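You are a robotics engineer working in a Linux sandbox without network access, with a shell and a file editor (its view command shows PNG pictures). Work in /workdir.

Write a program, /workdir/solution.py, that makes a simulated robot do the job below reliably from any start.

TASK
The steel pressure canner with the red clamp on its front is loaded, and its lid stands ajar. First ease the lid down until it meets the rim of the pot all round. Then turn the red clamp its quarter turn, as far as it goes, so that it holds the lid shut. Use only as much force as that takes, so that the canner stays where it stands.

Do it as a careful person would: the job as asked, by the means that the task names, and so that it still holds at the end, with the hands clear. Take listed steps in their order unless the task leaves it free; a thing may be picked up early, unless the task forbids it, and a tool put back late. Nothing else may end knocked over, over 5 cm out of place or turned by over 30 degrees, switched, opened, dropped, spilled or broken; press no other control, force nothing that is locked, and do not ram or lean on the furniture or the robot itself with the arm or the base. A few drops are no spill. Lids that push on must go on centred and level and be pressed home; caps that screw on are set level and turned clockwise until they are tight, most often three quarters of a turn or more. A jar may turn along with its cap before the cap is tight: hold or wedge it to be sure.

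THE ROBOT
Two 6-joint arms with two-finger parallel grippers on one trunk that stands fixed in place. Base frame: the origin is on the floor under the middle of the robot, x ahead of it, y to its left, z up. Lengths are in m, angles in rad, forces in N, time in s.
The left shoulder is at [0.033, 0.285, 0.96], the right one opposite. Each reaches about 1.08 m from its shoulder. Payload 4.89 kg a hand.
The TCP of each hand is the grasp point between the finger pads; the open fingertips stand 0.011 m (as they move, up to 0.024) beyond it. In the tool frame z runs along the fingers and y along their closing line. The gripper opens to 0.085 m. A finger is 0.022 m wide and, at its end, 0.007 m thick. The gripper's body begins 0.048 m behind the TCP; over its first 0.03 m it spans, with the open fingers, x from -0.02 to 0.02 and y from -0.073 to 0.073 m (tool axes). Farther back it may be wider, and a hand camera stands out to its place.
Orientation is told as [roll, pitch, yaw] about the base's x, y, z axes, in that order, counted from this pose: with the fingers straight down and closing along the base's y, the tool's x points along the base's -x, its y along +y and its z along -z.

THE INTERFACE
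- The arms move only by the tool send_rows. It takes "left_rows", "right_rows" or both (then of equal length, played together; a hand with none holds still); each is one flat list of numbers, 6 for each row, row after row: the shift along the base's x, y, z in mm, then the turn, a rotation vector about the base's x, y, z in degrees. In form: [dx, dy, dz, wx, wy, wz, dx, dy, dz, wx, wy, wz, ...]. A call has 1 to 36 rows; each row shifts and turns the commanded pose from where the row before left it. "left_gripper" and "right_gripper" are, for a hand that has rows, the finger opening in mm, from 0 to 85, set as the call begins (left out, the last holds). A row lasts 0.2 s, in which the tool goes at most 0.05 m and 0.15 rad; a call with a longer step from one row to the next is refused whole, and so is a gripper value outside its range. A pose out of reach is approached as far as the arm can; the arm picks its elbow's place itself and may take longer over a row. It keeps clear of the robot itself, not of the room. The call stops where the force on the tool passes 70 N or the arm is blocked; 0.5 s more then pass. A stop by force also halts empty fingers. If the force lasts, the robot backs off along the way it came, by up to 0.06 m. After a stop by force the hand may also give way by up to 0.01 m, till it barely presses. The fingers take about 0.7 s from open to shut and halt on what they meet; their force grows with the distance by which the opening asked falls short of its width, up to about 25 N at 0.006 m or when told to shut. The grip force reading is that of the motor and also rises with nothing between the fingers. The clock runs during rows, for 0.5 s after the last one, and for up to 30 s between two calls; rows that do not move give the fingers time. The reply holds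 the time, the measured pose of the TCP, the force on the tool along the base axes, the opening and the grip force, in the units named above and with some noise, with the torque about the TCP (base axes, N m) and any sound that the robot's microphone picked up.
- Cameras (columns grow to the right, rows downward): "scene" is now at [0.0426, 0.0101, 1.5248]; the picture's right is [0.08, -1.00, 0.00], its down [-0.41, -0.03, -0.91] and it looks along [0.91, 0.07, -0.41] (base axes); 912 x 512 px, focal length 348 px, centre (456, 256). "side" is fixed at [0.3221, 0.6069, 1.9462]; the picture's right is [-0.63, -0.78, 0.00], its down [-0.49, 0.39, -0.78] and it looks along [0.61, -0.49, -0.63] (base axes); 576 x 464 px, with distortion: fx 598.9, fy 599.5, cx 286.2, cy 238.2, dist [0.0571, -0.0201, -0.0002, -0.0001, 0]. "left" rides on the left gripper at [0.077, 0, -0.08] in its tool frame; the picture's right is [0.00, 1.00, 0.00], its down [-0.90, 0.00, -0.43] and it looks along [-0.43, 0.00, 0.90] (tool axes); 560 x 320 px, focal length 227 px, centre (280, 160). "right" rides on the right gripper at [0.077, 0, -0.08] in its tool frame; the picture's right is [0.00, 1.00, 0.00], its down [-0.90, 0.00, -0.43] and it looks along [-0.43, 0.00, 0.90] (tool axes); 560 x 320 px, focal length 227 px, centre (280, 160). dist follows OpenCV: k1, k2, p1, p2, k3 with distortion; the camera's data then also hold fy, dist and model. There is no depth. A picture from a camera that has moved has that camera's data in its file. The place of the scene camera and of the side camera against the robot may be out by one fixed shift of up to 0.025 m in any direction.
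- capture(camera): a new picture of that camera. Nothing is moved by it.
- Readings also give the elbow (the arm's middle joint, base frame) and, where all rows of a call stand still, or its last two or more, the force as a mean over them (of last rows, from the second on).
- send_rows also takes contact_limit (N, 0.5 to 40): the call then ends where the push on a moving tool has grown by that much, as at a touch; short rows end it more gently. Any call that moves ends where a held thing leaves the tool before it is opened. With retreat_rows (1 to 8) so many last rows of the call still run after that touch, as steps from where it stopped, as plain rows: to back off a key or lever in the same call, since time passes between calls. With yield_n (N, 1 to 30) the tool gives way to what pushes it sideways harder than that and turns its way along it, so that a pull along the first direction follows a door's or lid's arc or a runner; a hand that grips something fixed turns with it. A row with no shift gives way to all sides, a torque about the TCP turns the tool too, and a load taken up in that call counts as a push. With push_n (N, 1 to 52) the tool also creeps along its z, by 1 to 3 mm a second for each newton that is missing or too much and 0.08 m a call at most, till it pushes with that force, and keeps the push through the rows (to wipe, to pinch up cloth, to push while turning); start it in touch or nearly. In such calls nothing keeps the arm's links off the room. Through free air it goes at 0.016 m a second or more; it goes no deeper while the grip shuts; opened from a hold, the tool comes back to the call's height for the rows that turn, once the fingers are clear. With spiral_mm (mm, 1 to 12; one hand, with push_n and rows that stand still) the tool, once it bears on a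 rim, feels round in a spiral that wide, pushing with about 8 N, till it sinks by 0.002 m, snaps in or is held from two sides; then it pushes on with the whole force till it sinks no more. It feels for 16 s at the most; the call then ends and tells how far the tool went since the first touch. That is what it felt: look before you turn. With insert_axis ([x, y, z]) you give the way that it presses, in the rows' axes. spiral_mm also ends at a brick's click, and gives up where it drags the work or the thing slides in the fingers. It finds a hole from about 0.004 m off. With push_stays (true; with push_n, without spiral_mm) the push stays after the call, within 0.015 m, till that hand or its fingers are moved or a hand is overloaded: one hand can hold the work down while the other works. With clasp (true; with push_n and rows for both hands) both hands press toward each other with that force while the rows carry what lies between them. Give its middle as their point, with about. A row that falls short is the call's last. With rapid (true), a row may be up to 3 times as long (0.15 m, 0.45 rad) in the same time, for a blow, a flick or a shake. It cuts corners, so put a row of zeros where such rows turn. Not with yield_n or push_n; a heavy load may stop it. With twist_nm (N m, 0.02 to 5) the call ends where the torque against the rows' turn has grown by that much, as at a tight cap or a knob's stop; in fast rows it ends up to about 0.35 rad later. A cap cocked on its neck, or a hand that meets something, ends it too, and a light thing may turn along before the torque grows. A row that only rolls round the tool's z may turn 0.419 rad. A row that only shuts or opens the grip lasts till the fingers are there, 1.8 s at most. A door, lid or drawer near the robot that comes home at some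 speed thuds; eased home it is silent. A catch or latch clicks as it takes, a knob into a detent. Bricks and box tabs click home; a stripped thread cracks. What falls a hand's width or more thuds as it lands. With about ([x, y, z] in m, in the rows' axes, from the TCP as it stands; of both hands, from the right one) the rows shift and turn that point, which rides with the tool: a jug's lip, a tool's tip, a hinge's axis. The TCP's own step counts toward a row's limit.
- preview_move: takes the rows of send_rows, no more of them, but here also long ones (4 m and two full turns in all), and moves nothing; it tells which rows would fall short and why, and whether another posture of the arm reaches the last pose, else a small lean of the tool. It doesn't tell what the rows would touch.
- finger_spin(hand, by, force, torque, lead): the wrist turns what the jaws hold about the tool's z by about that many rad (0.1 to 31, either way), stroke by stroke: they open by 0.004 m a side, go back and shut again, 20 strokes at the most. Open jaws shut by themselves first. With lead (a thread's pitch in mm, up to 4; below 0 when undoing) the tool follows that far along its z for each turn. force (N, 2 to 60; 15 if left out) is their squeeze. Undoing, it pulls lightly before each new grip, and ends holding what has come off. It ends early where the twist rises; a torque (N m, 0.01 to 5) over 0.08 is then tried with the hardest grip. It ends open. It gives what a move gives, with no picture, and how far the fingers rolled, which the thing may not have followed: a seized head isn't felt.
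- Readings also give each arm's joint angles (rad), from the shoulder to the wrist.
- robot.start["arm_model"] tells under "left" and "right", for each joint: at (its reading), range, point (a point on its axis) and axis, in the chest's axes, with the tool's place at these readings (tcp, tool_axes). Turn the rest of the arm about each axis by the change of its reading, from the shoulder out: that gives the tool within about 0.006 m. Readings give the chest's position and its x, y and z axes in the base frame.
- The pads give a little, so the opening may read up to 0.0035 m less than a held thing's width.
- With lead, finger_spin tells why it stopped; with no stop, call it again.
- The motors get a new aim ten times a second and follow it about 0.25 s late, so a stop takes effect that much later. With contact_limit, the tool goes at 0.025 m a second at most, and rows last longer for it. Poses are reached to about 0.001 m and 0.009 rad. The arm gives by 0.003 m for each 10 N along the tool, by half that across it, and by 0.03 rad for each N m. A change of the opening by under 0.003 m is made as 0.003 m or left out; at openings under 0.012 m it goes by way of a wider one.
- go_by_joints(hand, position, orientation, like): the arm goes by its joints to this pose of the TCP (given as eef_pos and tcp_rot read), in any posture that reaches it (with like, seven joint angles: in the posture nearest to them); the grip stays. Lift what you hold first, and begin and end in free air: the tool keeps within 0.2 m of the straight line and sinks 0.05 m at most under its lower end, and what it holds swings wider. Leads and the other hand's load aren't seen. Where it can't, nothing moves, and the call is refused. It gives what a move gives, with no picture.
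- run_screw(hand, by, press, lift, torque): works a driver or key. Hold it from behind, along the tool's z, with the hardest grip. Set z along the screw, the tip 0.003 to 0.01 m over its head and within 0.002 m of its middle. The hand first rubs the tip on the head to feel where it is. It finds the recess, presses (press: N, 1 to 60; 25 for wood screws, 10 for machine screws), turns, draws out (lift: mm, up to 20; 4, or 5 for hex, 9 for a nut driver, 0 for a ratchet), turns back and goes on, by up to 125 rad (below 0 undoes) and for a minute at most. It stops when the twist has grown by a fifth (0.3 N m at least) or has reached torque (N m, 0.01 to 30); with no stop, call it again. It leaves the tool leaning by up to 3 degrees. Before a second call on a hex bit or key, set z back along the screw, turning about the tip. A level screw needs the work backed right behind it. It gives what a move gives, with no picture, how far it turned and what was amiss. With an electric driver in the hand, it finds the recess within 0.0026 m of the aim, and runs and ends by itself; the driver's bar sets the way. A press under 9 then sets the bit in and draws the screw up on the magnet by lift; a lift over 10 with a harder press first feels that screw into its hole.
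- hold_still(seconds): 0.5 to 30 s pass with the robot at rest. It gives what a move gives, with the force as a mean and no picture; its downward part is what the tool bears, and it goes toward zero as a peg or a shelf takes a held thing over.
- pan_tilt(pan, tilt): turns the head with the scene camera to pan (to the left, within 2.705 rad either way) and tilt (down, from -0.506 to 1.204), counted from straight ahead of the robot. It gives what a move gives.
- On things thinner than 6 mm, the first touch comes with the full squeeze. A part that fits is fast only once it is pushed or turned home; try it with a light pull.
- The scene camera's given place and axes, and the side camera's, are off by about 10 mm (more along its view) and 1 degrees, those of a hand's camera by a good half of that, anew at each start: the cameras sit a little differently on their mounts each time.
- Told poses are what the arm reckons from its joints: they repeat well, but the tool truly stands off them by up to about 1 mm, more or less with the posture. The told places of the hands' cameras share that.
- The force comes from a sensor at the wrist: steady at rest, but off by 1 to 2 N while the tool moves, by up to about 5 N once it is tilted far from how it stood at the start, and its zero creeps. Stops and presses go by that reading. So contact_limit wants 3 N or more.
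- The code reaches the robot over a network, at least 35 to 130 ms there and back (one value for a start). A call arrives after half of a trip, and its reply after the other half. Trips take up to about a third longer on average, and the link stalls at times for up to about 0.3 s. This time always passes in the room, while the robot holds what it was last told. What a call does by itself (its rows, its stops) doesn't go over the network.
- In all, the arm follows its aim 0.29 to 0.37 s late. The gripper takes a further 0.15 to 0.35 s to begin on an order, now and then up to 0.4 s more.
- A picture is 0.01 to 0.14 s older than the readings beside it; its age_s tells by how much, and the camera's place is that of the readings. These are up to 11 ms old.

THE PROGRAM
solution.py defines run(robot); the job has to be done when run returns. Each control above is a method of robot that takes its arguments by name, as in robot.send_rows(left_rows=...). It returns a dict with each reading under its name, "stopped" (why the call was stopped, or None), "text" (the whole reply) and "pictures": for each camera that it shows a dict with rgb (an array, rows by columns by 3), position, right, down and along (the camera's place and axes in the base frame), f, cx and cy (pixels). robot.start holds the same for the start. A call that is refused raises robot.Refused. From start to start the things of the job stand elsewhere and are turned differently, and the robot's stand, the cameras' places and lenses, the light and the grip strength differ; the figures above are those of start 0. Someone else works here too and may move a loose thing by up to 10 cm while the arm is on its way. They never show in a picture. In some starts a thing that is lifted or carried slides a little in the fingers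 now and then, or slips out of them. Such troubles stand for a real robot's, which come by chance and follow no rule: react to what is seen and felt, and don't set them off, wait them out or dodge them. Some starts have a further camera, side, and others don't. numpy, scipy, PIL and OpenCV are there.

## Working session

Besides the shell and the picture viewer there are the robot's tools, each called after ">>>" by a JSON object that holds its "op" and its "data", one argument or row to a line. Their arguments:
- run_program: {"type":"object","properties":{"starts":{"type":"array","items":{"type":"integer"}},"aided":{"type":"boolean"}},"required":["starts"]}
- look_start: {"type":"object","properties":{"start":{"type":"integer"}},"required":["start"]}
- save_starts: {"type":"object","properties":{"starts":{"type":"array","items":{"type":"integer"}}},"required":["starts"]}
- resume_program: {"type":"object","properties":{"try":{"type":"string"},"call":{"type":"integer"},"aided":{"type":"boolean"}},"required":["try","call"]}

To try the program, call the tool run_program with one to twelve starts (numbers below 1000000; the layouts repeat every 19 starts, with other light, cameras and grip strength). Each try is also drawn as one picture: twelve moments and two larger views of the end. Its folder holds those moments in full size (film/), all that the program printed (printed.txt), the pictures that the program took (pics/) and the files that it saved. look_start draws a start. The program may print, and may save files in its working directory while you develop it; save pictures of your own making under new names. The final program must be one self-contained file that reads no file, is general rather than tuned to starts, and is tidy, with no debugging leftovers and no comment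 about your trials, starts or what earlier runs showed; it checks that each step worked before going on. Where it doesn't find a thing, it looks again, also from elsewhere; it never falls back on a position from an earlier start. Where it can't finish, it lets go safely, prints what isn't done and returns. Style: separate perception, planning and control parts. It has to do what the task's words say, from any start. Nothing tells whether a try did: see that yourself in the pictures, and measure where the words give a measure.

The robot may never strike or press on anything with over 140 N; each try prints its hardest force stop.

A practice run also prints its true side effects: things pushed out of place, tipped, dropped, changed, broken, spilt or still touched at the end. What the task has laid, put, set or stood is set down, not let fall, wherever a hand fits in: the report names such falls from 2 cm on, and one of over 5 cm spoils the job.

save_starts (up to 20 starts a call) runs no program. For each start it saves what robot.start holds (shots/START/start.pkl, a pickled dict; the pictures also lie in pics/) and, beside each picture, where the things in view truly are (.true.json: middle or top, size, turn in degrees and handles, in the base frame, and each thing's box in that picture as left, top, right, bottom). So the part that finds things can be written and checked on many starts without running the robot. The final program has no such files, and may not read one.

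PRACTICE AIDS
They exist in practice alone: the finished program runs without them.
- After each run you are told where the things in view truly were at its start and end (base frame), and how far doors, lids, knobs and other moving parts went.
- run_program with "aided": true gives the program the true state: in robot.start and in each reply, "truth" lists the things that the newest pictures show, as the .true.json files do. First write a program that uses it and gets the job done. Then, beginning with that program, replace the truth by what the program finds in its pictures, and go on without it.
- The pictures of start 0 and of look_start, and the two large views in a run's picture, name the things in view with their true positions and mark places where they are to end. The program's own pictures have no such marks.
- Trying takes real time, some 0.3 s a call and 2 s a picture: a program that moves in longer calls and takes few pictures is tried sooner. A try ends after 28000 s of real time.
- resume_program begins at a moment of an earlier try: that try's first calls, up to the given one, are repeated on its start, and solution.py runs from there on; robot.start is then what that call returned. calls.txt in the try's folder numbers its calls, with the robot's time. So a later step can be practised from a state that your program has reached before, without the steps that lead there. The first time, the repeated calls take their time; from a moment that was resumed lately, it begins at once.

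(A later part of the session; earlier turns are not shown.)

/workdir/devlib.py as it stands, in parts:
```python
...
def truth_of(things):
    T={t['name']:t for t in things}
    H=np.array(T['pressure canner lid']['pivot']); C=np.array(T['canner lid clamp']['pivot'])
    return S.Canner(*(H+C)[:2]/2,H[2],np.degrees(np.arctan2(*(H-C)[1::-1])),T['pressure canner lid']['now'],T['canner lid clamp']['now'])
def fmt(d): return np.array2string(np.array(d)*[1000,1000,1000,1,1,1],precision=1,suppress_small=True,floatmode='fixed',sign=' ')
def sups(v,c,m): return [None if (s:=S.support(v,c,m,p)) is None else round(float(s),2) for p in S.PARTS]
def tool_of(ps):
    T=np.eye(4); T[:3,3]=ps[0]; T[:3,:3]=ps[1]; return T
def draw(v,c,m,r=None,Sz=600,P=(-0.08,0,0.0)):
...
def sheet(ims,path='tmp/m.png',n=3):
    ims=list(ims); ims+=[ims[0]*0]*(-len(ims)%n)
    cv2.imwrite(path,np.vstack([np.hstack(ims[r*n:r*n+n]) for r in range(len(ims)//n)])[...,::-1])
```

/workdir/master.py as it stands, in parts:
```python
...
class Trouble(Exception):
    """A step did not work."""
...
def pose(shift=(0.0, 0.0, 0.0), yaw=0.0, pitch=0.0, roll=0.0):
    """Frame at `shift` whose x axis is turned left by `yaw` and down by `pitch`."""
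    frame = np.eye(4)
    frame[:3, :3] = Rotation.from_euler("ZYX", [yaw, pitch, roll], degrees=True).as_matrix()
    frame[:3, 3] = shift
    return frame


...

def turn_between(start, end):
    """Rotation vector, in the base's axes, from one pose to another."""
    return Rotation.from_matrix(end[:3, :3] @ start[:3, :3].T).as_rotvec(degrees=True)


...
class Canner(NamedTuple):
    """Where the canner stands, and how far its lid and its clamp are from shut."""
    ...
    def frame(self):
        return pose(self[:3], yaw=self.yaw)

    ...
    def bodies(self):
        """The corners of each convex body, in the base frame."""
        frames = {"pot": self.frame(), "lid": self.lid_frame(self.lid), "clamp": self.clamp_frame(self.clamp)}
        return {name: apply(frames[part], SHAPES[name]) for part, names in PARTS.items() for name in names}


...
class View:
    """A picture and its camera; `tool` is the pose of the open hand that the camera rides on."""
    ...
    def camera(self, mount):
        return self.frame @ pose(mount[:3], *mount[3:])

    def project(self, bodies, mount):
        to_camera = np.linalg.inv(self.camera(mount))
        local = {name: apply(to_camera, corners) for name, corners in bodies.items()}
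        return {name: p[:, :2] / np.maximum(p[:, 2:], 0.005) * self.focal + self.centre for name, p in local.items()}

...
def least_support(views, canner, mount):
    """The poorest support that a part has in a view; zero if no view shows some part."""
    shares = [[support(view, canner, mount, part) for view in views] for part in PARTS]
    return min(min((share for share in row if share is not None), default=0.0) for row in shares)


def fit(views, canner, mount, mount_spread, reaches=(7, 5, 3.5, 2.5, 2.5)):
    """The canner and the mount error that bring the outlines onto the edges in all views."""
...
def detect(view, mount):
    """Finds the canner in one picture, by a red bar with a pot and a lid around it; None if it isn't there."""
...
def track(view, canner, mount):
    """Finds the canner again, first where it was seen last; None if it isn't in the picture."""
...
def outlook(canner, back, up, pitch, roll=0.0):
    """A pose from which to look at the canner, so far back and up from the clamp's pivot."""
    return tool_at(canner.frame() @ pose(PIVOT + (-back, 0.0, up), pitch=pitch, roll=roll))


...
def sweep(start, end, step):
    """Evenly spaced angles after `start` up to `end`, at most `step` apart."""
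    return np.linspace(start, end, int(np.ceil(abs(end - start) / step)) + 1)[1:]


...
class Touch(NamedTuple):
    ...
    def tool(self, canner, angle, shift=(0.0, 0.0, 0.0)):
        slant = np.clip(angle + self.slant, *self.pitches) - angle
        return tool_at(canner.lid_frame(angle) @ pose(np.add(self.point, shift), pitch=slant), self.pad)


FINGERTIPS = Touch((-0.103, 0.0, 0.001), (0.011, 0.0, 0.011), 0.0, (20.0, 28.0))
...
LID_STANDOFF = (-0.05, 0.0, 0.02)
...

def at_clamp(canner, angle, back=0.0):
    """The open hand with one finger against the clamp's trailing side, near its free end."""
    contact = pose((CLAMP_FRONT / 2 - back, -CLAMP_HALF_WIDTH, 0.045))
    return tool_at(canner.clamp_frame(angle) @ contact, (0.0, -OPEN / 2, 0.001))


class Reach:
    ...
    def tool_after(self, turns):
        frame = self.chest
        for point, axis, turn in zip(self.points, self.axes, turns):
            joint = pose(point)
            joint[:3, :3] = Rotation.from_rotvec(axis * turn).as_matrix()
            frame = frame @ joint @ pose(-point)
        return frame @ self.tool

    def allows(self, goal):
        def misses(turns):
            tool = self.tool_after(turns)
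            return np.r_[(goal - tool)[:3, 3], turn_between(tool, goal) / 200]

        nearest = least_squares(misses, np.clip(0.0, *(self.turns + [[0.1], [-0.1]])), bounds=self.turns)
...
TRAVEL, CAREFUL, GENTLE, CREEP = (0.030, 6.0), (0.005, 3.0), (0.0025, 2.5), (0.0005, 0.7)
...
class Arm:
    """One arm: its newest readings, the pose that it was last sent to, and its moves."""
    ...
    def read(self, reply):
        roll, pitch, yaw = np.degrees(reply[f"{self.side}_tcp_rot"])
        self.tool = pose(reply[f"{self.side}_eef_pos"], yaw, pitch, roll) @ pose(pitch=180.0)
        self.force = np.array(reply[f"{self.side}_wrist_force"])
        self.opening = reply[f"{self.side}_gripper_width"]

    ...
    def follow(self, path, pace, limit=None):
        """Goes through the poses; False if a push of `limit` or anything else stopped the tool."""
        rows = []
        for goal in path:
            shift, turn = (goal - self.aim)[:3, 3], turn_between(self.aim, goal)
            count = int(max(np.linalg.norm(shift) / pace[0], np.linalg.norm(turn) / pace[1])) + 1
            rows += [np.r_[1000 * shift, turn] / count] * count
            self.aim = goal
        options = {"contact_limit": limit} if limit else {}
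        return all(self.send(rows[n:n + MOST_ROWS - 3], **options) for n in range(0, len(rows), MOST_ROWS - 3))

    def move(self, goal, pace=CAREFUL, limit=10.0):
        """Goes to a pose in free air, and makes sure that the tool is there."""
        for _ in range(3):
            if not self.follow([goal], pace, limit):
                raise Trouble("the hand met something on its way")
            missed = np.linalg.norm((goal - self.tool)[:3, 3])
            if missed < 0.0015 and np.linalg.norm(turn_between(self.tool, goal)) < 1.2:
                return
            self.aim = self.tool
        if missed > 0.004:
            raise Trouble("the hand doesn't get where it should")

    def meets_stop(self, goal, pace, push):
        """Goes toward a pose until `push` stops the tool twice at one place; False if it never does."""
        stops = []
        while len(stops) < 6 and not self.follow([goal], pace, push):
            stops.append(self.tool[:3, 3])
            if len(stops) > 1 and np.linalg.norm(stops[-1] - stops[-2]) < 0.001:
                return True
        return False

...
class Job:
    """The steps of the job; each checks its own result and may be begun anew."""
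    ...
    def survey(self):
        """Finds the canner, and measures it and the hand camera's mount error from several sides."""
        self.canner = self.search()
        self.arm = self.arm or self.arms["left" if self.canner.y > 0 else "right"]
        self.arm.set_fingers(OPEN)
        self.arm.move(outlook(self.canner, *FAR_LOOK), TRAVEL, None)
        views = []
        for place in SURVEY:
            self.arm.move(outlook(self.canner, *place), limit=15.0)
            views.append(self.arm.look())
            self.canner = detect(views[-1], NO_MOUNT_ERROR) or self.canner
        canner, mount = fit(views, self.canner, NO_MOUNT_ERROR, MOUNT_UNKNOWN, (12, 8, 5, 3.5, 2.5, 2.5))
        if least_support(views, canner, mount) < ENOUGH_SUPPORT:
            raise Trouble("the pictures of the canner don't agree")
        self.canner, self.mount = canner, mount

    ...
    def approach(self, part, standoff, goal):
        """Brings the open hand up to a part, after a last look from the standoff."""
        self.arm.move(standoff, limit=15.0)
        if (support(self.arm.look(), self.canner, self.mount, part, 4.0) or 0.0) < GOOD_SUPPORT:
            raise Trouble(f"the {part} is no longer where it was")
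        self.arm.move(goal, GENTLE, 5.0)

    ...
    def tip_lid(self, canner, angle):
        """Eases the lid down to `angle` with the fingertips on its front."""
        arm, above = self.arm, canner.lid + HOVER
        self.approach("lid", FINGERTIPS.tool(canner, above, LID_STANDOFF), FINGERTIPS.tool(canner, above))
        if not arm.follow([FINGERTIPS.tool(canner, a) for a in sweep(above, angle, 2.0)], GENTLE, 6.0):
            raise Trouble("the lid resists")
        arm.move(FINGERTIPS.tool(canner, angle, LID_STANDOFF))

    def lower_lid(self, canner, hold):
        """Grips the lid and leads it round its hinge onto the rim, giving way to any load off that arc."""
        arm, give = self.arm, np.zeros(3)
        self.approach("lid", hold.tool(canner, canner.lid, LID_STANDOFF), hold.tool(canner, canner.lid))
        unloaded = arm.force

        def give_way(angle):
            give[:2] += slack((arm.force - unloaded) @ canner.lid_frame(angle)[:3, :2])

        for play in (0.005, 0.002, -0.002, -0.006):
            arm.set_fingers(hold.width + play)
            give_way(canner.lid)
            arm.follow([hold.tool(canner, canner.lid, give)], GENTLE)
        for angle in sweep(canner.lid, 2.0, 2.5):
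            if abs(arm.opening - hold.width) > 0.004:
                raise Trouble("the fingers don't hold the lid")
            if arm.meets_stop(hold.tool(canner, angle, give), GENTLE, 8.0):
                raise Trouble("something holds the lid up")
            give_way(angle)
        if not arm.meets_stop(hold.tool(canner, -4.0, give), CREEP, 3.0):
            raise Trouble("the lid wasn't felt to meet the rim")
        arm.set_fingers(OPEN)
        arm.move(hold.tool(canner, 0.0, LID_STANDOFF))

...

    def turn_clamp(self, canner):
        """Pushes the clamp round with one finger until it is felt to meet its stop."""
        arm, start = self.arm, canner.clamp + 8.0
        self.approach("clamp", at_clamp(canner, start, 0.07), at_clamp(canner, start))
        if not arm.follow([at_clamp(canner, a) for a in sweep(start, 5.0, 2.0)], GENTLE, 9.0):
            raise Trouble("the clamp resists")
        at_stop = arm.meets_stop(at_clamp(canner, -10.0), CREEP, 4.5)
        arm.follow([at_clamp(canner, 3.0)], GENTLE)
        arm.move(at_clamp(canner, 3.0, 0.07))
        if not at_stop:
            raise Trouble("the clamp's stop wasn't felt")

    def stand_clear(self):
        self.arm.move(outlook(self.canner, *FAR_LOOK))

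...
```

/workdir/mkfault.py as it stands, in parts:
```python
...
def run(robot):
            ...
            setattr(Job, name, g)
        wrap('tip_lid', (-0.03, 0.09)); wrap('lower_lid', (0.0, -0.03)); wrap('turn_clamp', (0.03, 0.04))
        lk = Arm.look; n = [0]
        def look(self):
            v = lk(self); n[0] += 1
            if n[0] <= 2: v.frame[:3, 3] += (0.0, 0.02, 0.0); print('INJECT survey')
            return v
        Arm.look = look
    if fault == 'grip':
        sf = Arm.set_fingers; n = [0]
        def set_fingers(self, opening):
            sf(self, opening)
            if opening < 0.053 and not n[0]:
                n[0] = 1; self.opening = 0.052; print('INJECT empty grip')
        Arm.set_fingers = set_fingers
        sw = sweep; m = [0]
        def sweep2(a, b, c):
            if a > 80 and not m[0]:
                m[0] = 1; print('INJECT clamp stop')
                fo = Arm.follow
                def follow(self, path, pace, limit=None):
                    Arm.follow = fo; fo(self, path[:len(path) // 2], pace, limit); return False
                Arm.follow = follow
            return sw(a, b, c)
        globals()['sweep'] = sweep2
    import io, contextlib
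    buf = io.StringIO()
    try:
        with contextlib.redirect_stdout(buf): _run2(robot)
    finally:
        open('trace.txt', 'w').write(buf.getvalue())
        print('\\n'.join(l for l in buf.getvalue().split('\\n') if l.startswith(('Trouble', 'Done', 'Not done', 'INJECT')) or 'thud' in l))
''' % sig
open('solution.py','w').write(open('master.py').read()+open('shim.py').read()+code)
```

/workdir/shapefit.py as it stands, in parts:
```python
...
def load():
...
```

```bash
cd /workdir && python - <<'EOF'
s=open('master.py').read()
a=s.index('    def move(self'); b=s.index('    def meets_stop(self')
s=s[:a]+'''    def move(self, goal, pace=CAREFUL, limit=15.0):
        """Goes to a pose in free air, and makes sure that the tool is there."""
        for most_shift, most_turn in ((0.0015, 1.2), (0.002, 1.5), (0.004, 2.5)):
            if not self.follow([goal], pace, limit):
                raise Trouble("the hand met something on its way")
            shift, turn = step_between(self.tool, goal)
            if np.linalg.norm(shift) < most_shift and np.linalg.norm(turn) < most_turn:
                return
            self.aim = self.tool
        raise Trouble("the hand doesn't get where it should")

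'''+s[b:]
s=s.replace(", limit=15.0)\n",")\n")
s=s.replace('''def turn_between(start, end):
    """Rotation vector, in the base's axes, from one pose to another."""
    return Rotation.from_matrix(end[:3, :3] @ start[:3, :3].T).as_rotvec(degrees=True)
''','''def step_between(start, end):
    """The shift and the rotation vector, in the base's axes, from one pose to another."""
    return (end - start)[:3, 3], Rotation.from_matrix(end[:3, :3] @ start[:3, :3].T).as_rotvec(degrees=True)
''')
s=s.replace("shift, turn = (goal - self.aim)[:3, 3], turn_between(self.aim, goal)","shift, turn = step_between(self.aim, goal)")
s=s.replace('''            tool = self.tool_after(turns)
            return np.r_[(goal - tool)[:3, 3], turn_between(tool, goal) / 200]
''','''            shift, turn = step_between(self.tool_after(turns), goal)
            return np.r_[shift, turn / 200]
''')
a=s.index('    def turn_clamp(self'); b=s.index('    def stand_clear(self')
s=s[:a]+'''    def turn_clamp(self, canner):
        """Pushes the clamp round with one finger until it is felt to meet its stop."""
        arm, behind = self.arm, canner.clamp + CLAMP_PLAY
        self.approach("clamp", at_clamp(canner, behind, CLAMP_STANDOFF), at_clamp(canner, behind))
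        if not arm.follow([at_clamp(canner, angle) for angle in sweep(behind, 7.0, 2.0)], GENTLE, 9.0):
            raise Trouble("the clamp resists")
        at_stop = arm.meets_stop(at_clamp(canner, -CLAMP_PLAY), CREEP, 4.5)
        arm.follow([at_clamp(canner, CLAMP_PLAY)], GENTLE)
        arm.move(at_clamp(canner, CLAMP_PLAY, CLAMP_STANDOFF), limit=8.0)
        if not at_stop:
            raise Trouble("the clamp wasn't felt to meet its stop")

'''+s[b:]
s=s.replace("arm.move(FINGERTIPS.tool(canner, angle, LID_STANDOFF))","arm.move(FINGERTIPS.tool(canner, angle, LID_STANDOFF), limit=8.0)")
s=s.replace("arm.move(hold.tool(canner, 0.0, LID_STANDOFF))","arm.move(hold.tool(canner, 0.0, LID_STANDOFF), limit=8.0)")
s=s.replace('''def at_clamp(canner''','''CLAMP_STANDOFF, CLAMP_PLAY = 0.07, 10.0


def at_clamp(canner''')
open('master.py','w').write(s)

t=open('mkfault.py').read()
a=t.index("    if fault == 'grip':"); b=t.index("    import io, contextlib")
t=t[:a]+'''    if fault == 'grip':
        ll = Job.lower_lid; n = [0]
        def lower_lid(self, canner, hold):
            if not n[0]:
                n[0] = 1; print('INJECT empty grip'); hold = hold._replace(point=(-0.08, 0.0, 0.05))
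            return ll(self, canner, hold)
        Job.lower_lid = lower_lid
        fo = Arm.follow; m = [0]
        def follow(self, path, pace, limit=None):
            if limit == 9.0 and not m[0]:
                m[0] = 1; print('INJECT clamp stop'); fo(self, path[:len(path) // 2], pace, limit); return False
            return fo(self, path, pace, limit)
        Arm.follow = follow
'''+t[b:]
open('mkfault.py','w').write(t)
EOF
cat > t_fp.py <<'EOF'
from devlib import *
from multiprocessing import Pool
S.ENOUGH_SUPPORT=0.0
def one(i):
    s=pickle.load(open(f'shots/{i}/start.pkl','rb')); out=[]
    for cam in ('scene','left','right'):
        p=dict(s['pictures'][cam]); im=p['rgb'].copy()
        tr=truth_of(json.load(open(f'shots/{i}/pics/000_scene.true.json'))['things'])
        v=S.View(p); px=v.project(tr.bodies(),S.NO_MOUNT_ERROR)['bar']
        lo,hi=np.maximum(px.min(0)-22,0).astype(int),np.maximum(px.max(0)+22,0).astype(int)
        im[lo[1]:hi[1],lo[0]:hi[0]]=im[lo[1]:hi[1],lo[0]:hi[0],1:2]; p['rgb']=im
        v=S.View(p); best=[0.0]; ls=S.least_support
        def spy(*a): r=ls(*a); best.append(r); return r
        S.least_support=spy; S.detect(v,S.NO_MOUNT_ERROR); S.least_support=ls
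        out.append(round(float(max(best)),2))
    return i,out
if __name__=='__main__':
    with Pool(2) as p: print(list(p.imap(one,range(20))))
EOF
OMP_NUM_THREADS=1 python t_fp.py; python mkfault.py 7:none 8:grip; python -c "import solution"; grep -n turn_between master.py
```

```text
[(0, [0.28, 0.0, 0.0]), (1, [0.23, 0.0, 0.0]), (2, [0.0, 0.0, 0.0]), (3, [0.3, 0.0, 0.0]), (4, [0.0, 0.0, 0.0]), (5, [0.33, 0.0, 0.0]), (6, [0.24, 0.0, 0.0]), (7, [0.26, 0.0, 0.0]), (8, [0.26, 0.0, 0.0]), (9, [0.31, 0.0, 0.0]), (10, [0.21, 0.0, 0.0]), (11, [0.31, 0.0, 0.0]), (12, [0.23, 0.0, 0.0]), (13, [0.23, 0.0, 0.0]), (14, [0.34, 0.0, 0.0]), (15, [0.21, 0.0, 0.0]), (16, [0.29, 0.0, 0.0]), (17, [0.27, 0.0, 0.0]), (18, [0.3, 0.0, 0.0]), (19, [0.25, 0.0, 0.0])]
```

>>> {"op": "run_program", "data": {
  "starts": [7,8],
  "aided": true
}}

```text
start 7: the program ran to its end; ended at 208 s after 70 calls; force stops 0; side effects: none; picture: runs/009_start7/film.png
truly, at the start (base frame, m): pressure canner lid middle [1.001, 0.14, 1.27], turned to 35.0 degrees (shut 0.0, open 100.0); canner lid clamp middle [0.839, 0.114, 1.145], turned to 90.0 degrees (shut 0.0, open 90.0); pressure canner middle [0.976, 0.14, 1.053], turned -90.0 degrees; apple chips jar middle [0.71, -0.24, 0.971], turned -90.0 degrees; morels jar middle [0.71, -0.35, 0.971], turned -90.0 degrees; apple ring middle [0.71, 0.28, 0.918], turned 180.0 degrees; apple ring middle [0.71, 0.355, 0.918], turned 180.0 degrees; apple ring middle [0.71, 0.43, 0.918], turned 180.0 degrees; dehydrator dial middle [0.789, 0.59, 1.21], turned to 0.0 degrees (shut 0.0, open 180.0); stand mixer dial middle [0.849, -0.55, 1.179], turned to 0.0 degrees (shut 0.0, open 180.0); jar vacuum sealer seal button middle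 [0.86, -0.255, 0.958], slid to -0.0 (shut 0.0, open 0.002)
truly, at the end (base frame, m): pressure canner lid middle [0.979, 0.14, 1.188], turned to -0.0 degrees (shut 0.0, open 100.0); canner lid clamp middle [0.839, 0.14, 1.171], turned to -0.0 degrees (shut 0.0, open 90.0); pressure canner middle [0.976, 0.14, 1.053], turned -90.0 degrees; apple chips jar middle [0.71, -0.24, 0.971], turned -90.0 degrees; morels jar middle [0.71, -0.35, 0.971], turned -90.0 degrees; pressure canner can button middle [0.83, 0.09, 0.962], slid to -0.0 (shut 0.0, open 0.002); canner steam valve middle [1.01, 0.09, 1.224], turned to 0.0 degrees (shut 0.0, open 90.0); apple ring middle [0.71, 0.28, 0.918], turned 180.0 degrees; wax beans jar middle [0.98, 0.182, 1.062], turned 180.0 degrees; salsa jar middle [0.98, 0.098, 1.062], turned 180.0 degrees; stand mixer dial middle [0.849, -0.55, 1.179], turned to 0.0 degrees (shut 0.0, open 180.0); apple ring middle [0.71, 0.355, 0.918], turned 180.0 degrees; jar vacuum sealer seal button middle [0.86, -0.255, 0.958], slid to -0.0 (shut 0.0, open 0.002)
truly, parts that move: pressure canner lid turns from 0 (shut) to 100 (open) degrees: 35 at the start, -0 to 35 on the way, -0 at the end; canner lid clamp turns from 0 (shut) to 90 (open) degrees: 90 at the start, -0 to 90 on the way, -0 at the end; dehydrator dial turns from 0 (shut) to 180 (open) degrees: 0 at the start, 0 to 0 on the way, 0 at the end; stand mixer dial turns from 0 (shut) to 180 (open) degrees: 0 at the start, 0 to 0 on the way, 0 at the end; jar vacuum sealer seal button slides from 0 (shut) to 2 (open) mm: -0 at the start, -0 to -0 on the way, -0 at the end; pressure canner can button slides from 0 (shut) to 2 (open) mm: -0 at the start, -0 to -0 on the way, -0 at the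 end; canner steam valve turns from 0 (shut) to 90 (open) degrees: 0 at the start, 0 to 0 on the way, 0 at the end; jar vacuum sealer lid turns from 0 (shut) to 100 (open) degrees: -0 at the start, -0 to -0 on the way, -0 at the end
FAULT none
Done: the lid is 0.2 and the clamp -0.2 degrees from shut.

start 8: the program ran to its end; ended at 300 s after 101 calls; force stops 0; side effects: none; picture: runs/009_start8/film.png
truly, at the start (base frame, m): pressure canner lid middle [1.001, 0.14, 1.27], turned to 35.0 degrees (shut 0.0, open 100.0); canner lid clamp middle [0.839, 0.114, 1.145], turned to 90.0 degrees (shut 0.0, open 90.0); pressure canner middle [0.976, 0.14, 1.053], turned -90.0 degrees; apple chips jar middle [0.71, -0.24, 0.971], turned -90.0 degrees; morels jar middle [0.71, -0.35, 0.971], turned -90.0 degrees; stand mixer dial middle [0.849, -0.55, 1.179], turned to 0.0 degrees (shut 0.0, open 180.0); jar vacuum sealer seal button middle [0.86, -0.255, 0.958], slid to -0.0 (shut 0.0, open 0.002)
truly, at the end (base frame, m): pressure canner lid middle [0.979, 0.14, 1.188], turned to -0.0 degrees (shut 0.0, open 100.0); canner lid clamp middle [0.839, 0.14, 1.171], turned to -0.0 degrees (shut 0.0, open 90.0); pressure canner middle [0.977, 0.14, 1.053], turned -90.0 degrees; apple chips jar middle [0.71, -0.24, 0.971], turned -90.0 degrees; morels jar middle [0.71, -0.35, 0.971], turned -90.0 degrees; pressure canner can button middle [0.83, 0.09, 0.962], slid to -0.0 (shut 0.0, open 0.002); canner steam valve middle [1.01, 0.09, 1.224], turned to 0.0 degrees (shut 0.0, open 90.0); apple ring middle [0.71, 0.28, 0.918], turned 180.0 degrees; salsa jar middle [0.98, 0.098, 1.062], turned 180.0 degrees; wax beans jar middle [0.98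, 0.182, 1.062], turned 180.0 degrees; stand mixer dial middle [0.849, -0.55, 1.179], turned to 0.0 degrees (shut 0.0, open 180.0); apple ring middle [0.71, 0.355, 0.918], turned 180.0 degrees; jar vacuum sealer seal button middle [0.86, -0.255, 0.958], slid to -0.0 (shut 0.0, open 0.002)
truly, parts that move: pressure canner lid turns from 0 (shut) to 100 (open) degrees: 35 at the start, -0 to 35 on the way, -0 at the end; canner lid clamp turns from 0 (shut) to 90 (open) degrees: 90 at the start, -0 to 90 on the way, -0 at the end; stand mixer dial turns from 0 (shut) to 180 (open) degrees: 0 at the start, 0 to 0 on the way, 0 at the end; jar vacuum sealer seal button slides from 0 (shut) to 2 (open) mm: -0 at the start, -0 to -0 on the way, -0 at the end; pressure canner can button slides from 0 (shut) to 2 (open) mm: -0 at the start, -0 to -0 on the way, -0 at the end; canner steam valve turns from 0 (shut) to 90 (open) degrees: 0 at the start, 0 to 0 on the way, 0 at the end; jar vacuum sealer lid turns from 0 (shut) to 100 (open) degrees: -0 at the start, -0 to -0 on the way, -0 at the end; dehydrator dial turns from 0 (shut) to 180 (open) degrees: 0 at the start, 0 to 0 on the way, 0 at the end
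FAULT grip
INJECT empty grip
Trouble: the fingers don't hold the lid.
INJECT clamp stop
Trouble: the clamp resists.
Done: the lid is -0.7 and the clamp -0.6 degrees from shut.
```

```bash
cd /workdir && sed 's/stopped in row/STOP/; s/(left hand): the force.*//; s/follow<//' runs/009_start8/trace.txt | grep -E 'track|standoff|lower_lid|turn_clamp' | sed 's/<shut_lid//; s/<lower_lid<lower_lid/<ll/; s/\[0\.[0-9]*, 0\.[0-9]*, 1\.[0-9]*\] F/F/' | cut -c1-150 | tail -42
cat > t_logs.py <<'EOF'
from devlib import *
import sys
ims=[]
for run in sys.argv[1:]:
    log=[l for l in pickle.load(open(f'runs/{run}/log.pkl','rb')) if l[0]=='left']
    st=pickle.load(open(f'runs/{run}/stand.pkl','rb')); m=st[-1][2]
    out=[]
    for l in log[4:]:
        try: tr=truth_of(l[2])
        except Exception: continue
        if np.linalg.norm(l[3][0]-S.outlook(tr,*S.CLOSE_LOOK)[:3,3])>0.01: continue
        v=S.View(l[1],tool_of(l[3])); c=S.track(v,tr,m); out.append((np.array(c)-tr,sups(v,c,m)))
    E=np.array([o[0] for o in out]); print(run,'mount',fmt(m),'max err',fmt(np.abs(E).max(0)),'min sup',np.min([o[1] for o in out],0))
    ims.append(draw(v,c,m,Sz=450))
sheet(ims,n=4)
EOF
python t_logs.py 007_start0 007_start1 007_start3 008_start4 008_start5 008_start6 009_start7 009_start8
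```

```text
  ## track [0.9788, 0.1408, 1.1965, -0.1041, 34.9488, 89.9875] 0.2s
  ## standoff lid 0.8607285355345479
  ## track [0.9789, 0.1409, 1.1964, -0.1643, 25.8628, 90.1065] 0.2s
  ## standoff lid 0.8277253268195722
set_fingers<ll 97.7 6 63.0 F [-1.3, -1.0, -0.6] w 0.0632 0.1 el 0.195 [25.9, 90.0, [0.976, 0.14, 1.053]]  
follow<lower_lid 99.2 4  F [-1.2, -1.2, -0.6] w 0.0632 0.1 el 0.195 [25.9, 90.0, [0.976, 0.14, 1.053]]  
set_fingers<ll 101.1 6 60.00000000000001 F [-1.4, -1.1, -0.4] w 0.0605 0.0 el 0.195 [25.9, 90.0, [0.976, 0.14, 1.053]]  
follow<lower_lid 102.7 4  F [-1.2, -1.0, -0.6] w 0.0605 0.2 el 0.195 [25.9, 90.0, [0.976, 0.14, 1.053]]  
set_fingers<ll 105.0 6 56.0 F [-1.3, -1.0, -0.5] w 0.0564 0.1 el 0.195 [25.9, 90.0, [0.976, 0.14, 1.053]]  
follow<lower_lid 106.6 4  F [-1.0, -1.1, -0.5] w 0.0564 0.1 el 0.195 [25.9, 90.0, [0.976, 0.14, 1.053]]  
set_fingers<ll 108.9 6 52.00000000000001 F [-1.2, -1.0, -0.6] w 0.0524 0.0 el 0.195 [25.9, 90.0, [0.976, 0.14, 1.053]]  
follow<lower_lid 110.4 4  F [-1.2, -1.1, -0.7] w 0.0524 0.0 el 0.195 [25.9, 90.0, [0.976, 0.14, 1.053]]  
  ## track [0.979, 0.1408, 1.1965, -0.1413, 25.8038, 90.0836] 0.2s
  ## standoff lid 0.8318486076880968
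set_fingers<ll 150.3 6 63.0 F [-0.6, -1.1, -0.8] w 0.0632 0.1 el 0.396 [25.9, 90.0, [0.976, 0.14, 1.053]]  
follow<lower_lid 151.8 4  F [-0.8, -1.2, -0.8] w 0.0632 0.0 el 0.396 [25.9, 90.0, [0.976, 0.14, 1.053]]  
set_fingers<ll 153.8 6 60.00000000000001 F [-0.8, -0.9, -1.0] w 0.0605 0.1 el 0.396 [25.9, 90.0, [0.976, 0.14, 1.053]]  
follow<lower_lid 155.3 4  F [-0.7, -0.9, -1.1] w 0.0605 0.0 el 0.396 [25.9, 90.0, [0.976, 0.14, 1.053]]  
set_fingers<ll 157.9 6 56.0 F [-4.1, -3.4, -0.8] w 0.0588 18.6 el 0.393 [25.8, 90.0, [0.977, 0.14, 1.053]]  
follow<lower_lid 159.4 4  F [-3.8, -3.5, -0.9] w 0.0588 19.0 el 0.393 [25.8, 90.0, [0.977, 0.14, 1.053]]  
set_fingers<ll 162.3 6 52.00000000000001 F [-2.3, -1.9, -1.0] w 0.0588 25.3 el 0.389 [25.7, 90.0, [0.977, 0.14, 1.053]]  
follow<lower_lid 163.8 4  F [-2.9, -0.9, -0.9] w 0.0588 25.3 el 0.389 [25.7, 90.0, [0.977, 0.14, 1.053]]  
set_fingers<ll 195.5 6 85.0 F [-0.7, -1.2, -1.1] w 0.0852 0.0 el 1.098 [-0.0, 90.0, [0.977, 0.14, 1.053]]  
  ## track [0.9784, 0.1409, 1.1966, -0.1317, -0.6272, 89.8255] 0.2s
  ## track [0.9785, 0.141, 1.1967, -0.1188, -0.7151, 90.019] 0.2s
  ## standoff clamp 0.9205935158272526
follow<turn_clamp 233.6 26  F [-0.2, -2.9, -4.4] w 0.0852 0.4 el 1.461 [-0.0, 52.7, [0.977, 0.14, 1.053]]  
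  ## track [0.9784, 0.1411, 1.1965, -0.0401, -0.703, 50.6382] 0.2s
  ## standoff clamp 0.9287041801358942
follow<turn_clamp 270.2 30  F [0.6, -4.7, -1.0] w 0.0852 0.7 el 1.539 [-0.0, 7.7, [0.977, 0.14, 1.053]]  
follow<turn_clamp 282.4 10  F [0.3, -0.9, -1.6] w 0.0852 0.0 el 1.531 [-0.0, -0.0, [0.977, 0.14, 1.053]]  
  ## track [0.9787, 0.1409, 1.1967, 0.0777, -0.6661, -0.5789] 0.2s
007_start0 mount [-0.5 -0.3 -2.7  0.2  0.4  0.4] max err [ 1.2  0.9  0.4  0.1  0.3  0.4] min sup [0.83 0.75 0.89]
007_start1 mount [ 2.6  1.4  2.1 -0.2 -0.1  0.5] max err [ 1.0  1.8  0.8  0.2  0.2  0.5] min sup [0.79 0.79 0.9 ]
007_start3 mount [-2.1  3.6  1.2 -0.5  0.1  0.3] max err [ 0.5  1.1  0.9  0.1  0.5  0.3] min sup [0.79 0.8  0.9 ]
008_start4 mount [ 0.9 -1.4 -8.3 -0.3  0.2  0.2] max err [ 1.1  0.8  1.3  0.1  0.6  0.4] min sup [0.76 0.7  0.81]
008_start5 mount [ 1.0 -7.1 -5.9  0.3 -0.1 -0.2] max err [ 0.8  0.8  1.4  0.1  0.2  0.3] min sup [0.82 0.76 0.89]
008_start6 mount [-4.6 -7.7  7.1  0.0  0.5 -0.3] max err [ 1.3  1.7  1.1  0.1  0.2  0.4] min sup [0.8  0.79 0.84]
009_start7 mount [  4.2  -7.0 -17.4  -0.0  -0.1  -0.1] max err [ 0.8  0.8  0.6  0.1  0.3  0.4] min sup [0.77 0.78 0.91]
009_start8 mount [-0.9  4.5  5.1 -0.2  0.3  0.1] max err [ 1.7  1.1  1.7  0.2  0.7  0.6] min sup [0.72 0.77 0.9 ]
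```

View /workdir/tmp/m.png

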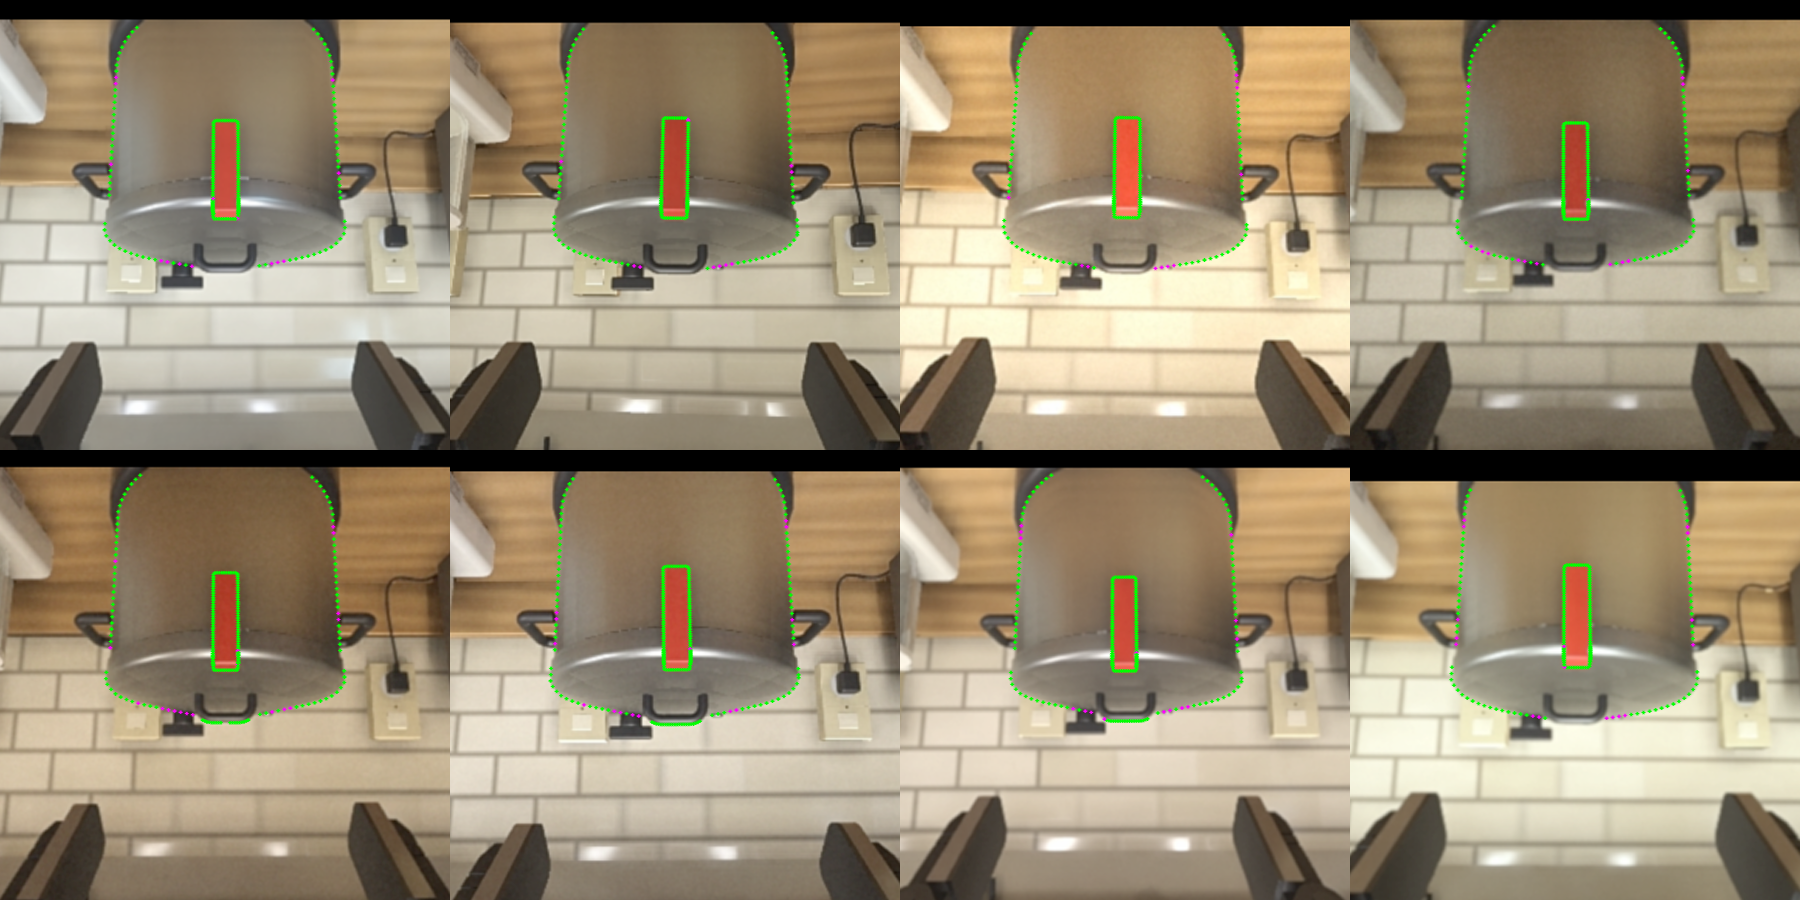

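```bash
cd /workdir && cat > t_mount.py <<'EOF'
from devlib import *
from multiprocessing import Pool
runs=['007_start0','007_start1','007_start3','008_start4','008_start5','009_start7','009_start8']
SP=np.array([0.006,0.006,0.010,0.6,0.6,0.6])
def one(a):
    run,seed=a
    log=[l for l in pickle.load(open(f'runs/{run}/log.pkl','rb')) if l[0]=='left'][:4]
    m0=pickle.load(open(f'runs/{run}/stand.pkl','rb'))[-1][2]; tr=truth_of(log[0][2])
    rg=np.random.default_rng(seed); want=rg.uniform(-1,1,6)*[0.018,0.018,0.03,1.5,1.5,1.5]
    views=[S.View(l[1],tool_of(l[3])) for l in log]
    for v in views: v.frame=v.camera(m0)@np.linalg.inv(S.pose(want[:3],*want[3:]))
    ds=[S.detect(v,S.NO_MOUNT_ERROR) for v in views]; c0=[d for d in ds if d][-1]
    res=[]
    def score(c,m): return (round(float(np.linalg.norm((np.array(c)-tr)[:3])*1000),1), round(float(S.least_support(views,c,m)),2))
    res.append(score(*S.fit(views,c0,S.NO_MOUNT_ERROR,S.MOUNT_UNKNOWN,(12,8,5,3.5,2.5,2.5))))
    res.append(score(*S.fit(views,c0,S.NO_MOUNT_ERROR,SP,(32,24,16,12,8,5,3.5,2.5,2.5))))
    ok=[(v,d) for v,d in zip(views,ds) if d]
    A=np.vstack([np.hstack([np.eye(3),-v.frame[:3,:3]]) for v,d in ok]+[np.hstack([np.zeros((3,3)),0.1*np.eye(3)])]); b=np.r_[np.ravel([d[:3] for v,d in ok]),0,0,0]
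    x=np.linalg.lstsq(A,b,rcond=None)[0]
    res.append(score(*S.fit(views,S.Canner(*x[:3],*c0[3:]),np.r_[x[3:],0,0,0],SP,(12,8,5,3.5,2.5,2.5))))
    return run,fmt(want),sum(d is None for d in ds),res
if __name__=='__main__':
    with Pool(2) as p:
        for r in p.imap(one,[(r,10*i+k) for i,r in enumerate(runs) for k in range(5)]): print(*r)
EOF
OMP_NUM_THREADS=1 python t_mount.py
```

```text
007_start0 [  4.9  -8.3 -27.5  -1.5   0.9   1.2] 0 [(1.5, 0.8), (1.0, 0.79), (1.0, 0.8)]
007_start0 [  0.4  16.2 -21.4   1.3  -0.6  -0.2] 0 [(1.7, 0.79), (1.1, 0.8), (0.9, 0.79)]
007_start0 [-8.6 -7.3 18.9 -1.2  0.3  0.7] 0 [(0.5, 0.78), (0.8, 0.79), (0.9, 0.78)]
007_start0 [-14.9  -9.5  18.1   0.2  -1.2  -0.2] 0 [(18.6, 0.13), (0.8, 0.79), (0.9, 0.79)]
007_start0 [16.0  0.4 28.6 -1.3  0.3 -0.4] 0 [(0.6, 0.77), (0.8, 0.78), (0.8, 0.78)]
007_start1 [ 16.4 -10.5  19.7  -1.1   0.0  -1.1] 0 [(1.4, 0.74), (1.3, 0.75), (1.3, 0.76)]
007_start1 [-13.4  -0.0   6.1  -1.4  -1.1   1.3] 0 [(1.3, 0.76), (1.4, 0.75), (1.4, 0.75)]
007_start1 [ -9.0  16.1 -18.6  -1.0  -0.5  -0.8] 0 [(1.7, 0.74), (1.4, 0.75), (1.3, 0.75)]
007_start1 [13.1 12.8 18.7 -0.7 -1.3  1.3] 0 [(1.5, 0.75), (1.5, 0.75), (1.5, 0.75)]
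007_start1 [11.9 -5.0 12.2  1.1  0.4  0.1] 0 [(1.4, 0.72), (1.4, 0.73), (1.3, 0.72)]
007_start3 [ -7.9  -1.4 -22.7   0.1  -0.3  -1.3] 0 [(1.3, 0.73), (1.2, 0.75), (1.2, 0.75)]
007_start3 [10.1  3.8 12.6 -1.2  0.4  1.4] 0 [(1.3, 0.77), (1.3, 0.76), (1.3, 0.76)]
007_start3 [ -4.8 -10.8 -24.7   0.5  -0.1   1.5] 0 [(1.3, 0.75), (1.2, 0.74), (1.2, 0.75)]
007_start3 [  7.0   5.1 -22.3  -1.2   0.5   1.1] 0 [(1.4, 0.75), (1.2, 0.75), (1.3, 0.76)]
007_start3 [-6.1 -3.4  4.5  0.0  0.2  0.2] 0 [(1.3, 0.75), (1.3, 0.75), (1.2, 0.74)]
008_start4 [ -9.5  -2.6 -24.5   0.3   0.8   1.1] 0 [(1.5, 0.67), (1.5, 0.69), (1.5, 0.69)]
008_start4 [ 14.5 -15.6  10.4  -0.1   0.5  -1.4] 0 [(1.9, 0.68), (1.5, 0.67), (1.6, 0.68)]
008_start4 [-12.2   2.6  -7.4  -0.5   0.6   1.4] 0 [(1.5, 0.68), (1.5, 0.69), (1.5, 0.69)]
008_start4 [-2.0  2.5 24.5 -0.7  0.3 -0.4] 0 [(2.0, 0.68), (1.6, 0.69), (1.6, 0.69)]
008_start4 [-17.9  13.4 -15.4   0.5  -0.0   0.9] 0 [(1.5, 0.68), (1.5, 0.69), (1.5, 0.69)]
008_start5 [ 8.3  7.0 26.5 -1.3  0.6  1.3] 0 [(0.9, 0.74), (1.2, 0.74), (1.4, 0.73)]
008_start5 [ 16.3   9.6 -22.4   1.0   1.0  -0.5] 0 [(1.8, 0.72), (1.4, 0.73), (1.3, 0.73)]
008_start5 [ 9.9 -2.2 21.5  0.6 -1.2  1.4] 0 [(1.0, 0.74), (1.2, 0.72), (1.3, 0.72)]
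008_start5 [  5.5 -16.4 -28.8   1.0   0.3  -0.8] 1 [(1.7, 0.7), (1.3, 0.73), (1.3, 0.72)]
008_start5 [-13.6  -8.7  -5.7   1.4  -1.0   1.1] 0 [(1.4, 0.73), (1.3, 0.72), (1.3, 0.72)]
009_start7 [10.3 12.0  2.9  1.4 -0.8  0.4] 0 [(1.1, 0.65), (1.1, 0.66), (1.2, 0.65)]
009_start7 [ 15.9  -6.9 -14.7  -0.8   0.9  -0.8] 0 [(0.9, 0.68), (1.0, 0.68), (1.0, 0.67)]
009_start7 [ 4.2  2.7  1.2 -1.5  0.2  1.4] 0 [(0.9, 0.67), (0.9, 0.67), (1.0, 0.67)]
009_start7 [-17.6   7.9 -10.1   1.3  -1.2   0.5] 0 [(0.8, 0.65), (1.0, 0.67), (1.2, 0.66)]
009_start7 [-10.0   0.7 -25.2   0.2  -1.2  -0.1] 0 [(0.8, 0.66), (1.0, 0.67), (1.2, 0.67)]
009_start8 [ -6.3 -17.0 -26.7   1.5   1.1   0.2] 1 [(1.5, 0.68), (1.7, 0.69), (1.7, 0.71)]
009_start8 [-4.5  9.8 10.3  0.6 -0.2  1.5] 0 [(1.8, 0.73), (1.7, 0.72), (1.8, 0.72)]
009_start8 [ 3.9  8.9 16.8 -0.6  0.6  1.3] 0 [(1.9, 0.73), (1.7, 0.72), (1.7, 0.72)]
009_start8 [  2.2  17.7 -18.2   0.0  -0.9  -1.0] 0 [(1.5, 0.69), (1.7, 0.7), (1.8, 0.7)]
009_start8 [ 16.0   0.8 -26.1  -0.5   1.1  -1.2] 0 [(1.5, 0.65), (1.7, 0.7), (1.8, 0.69)]
```

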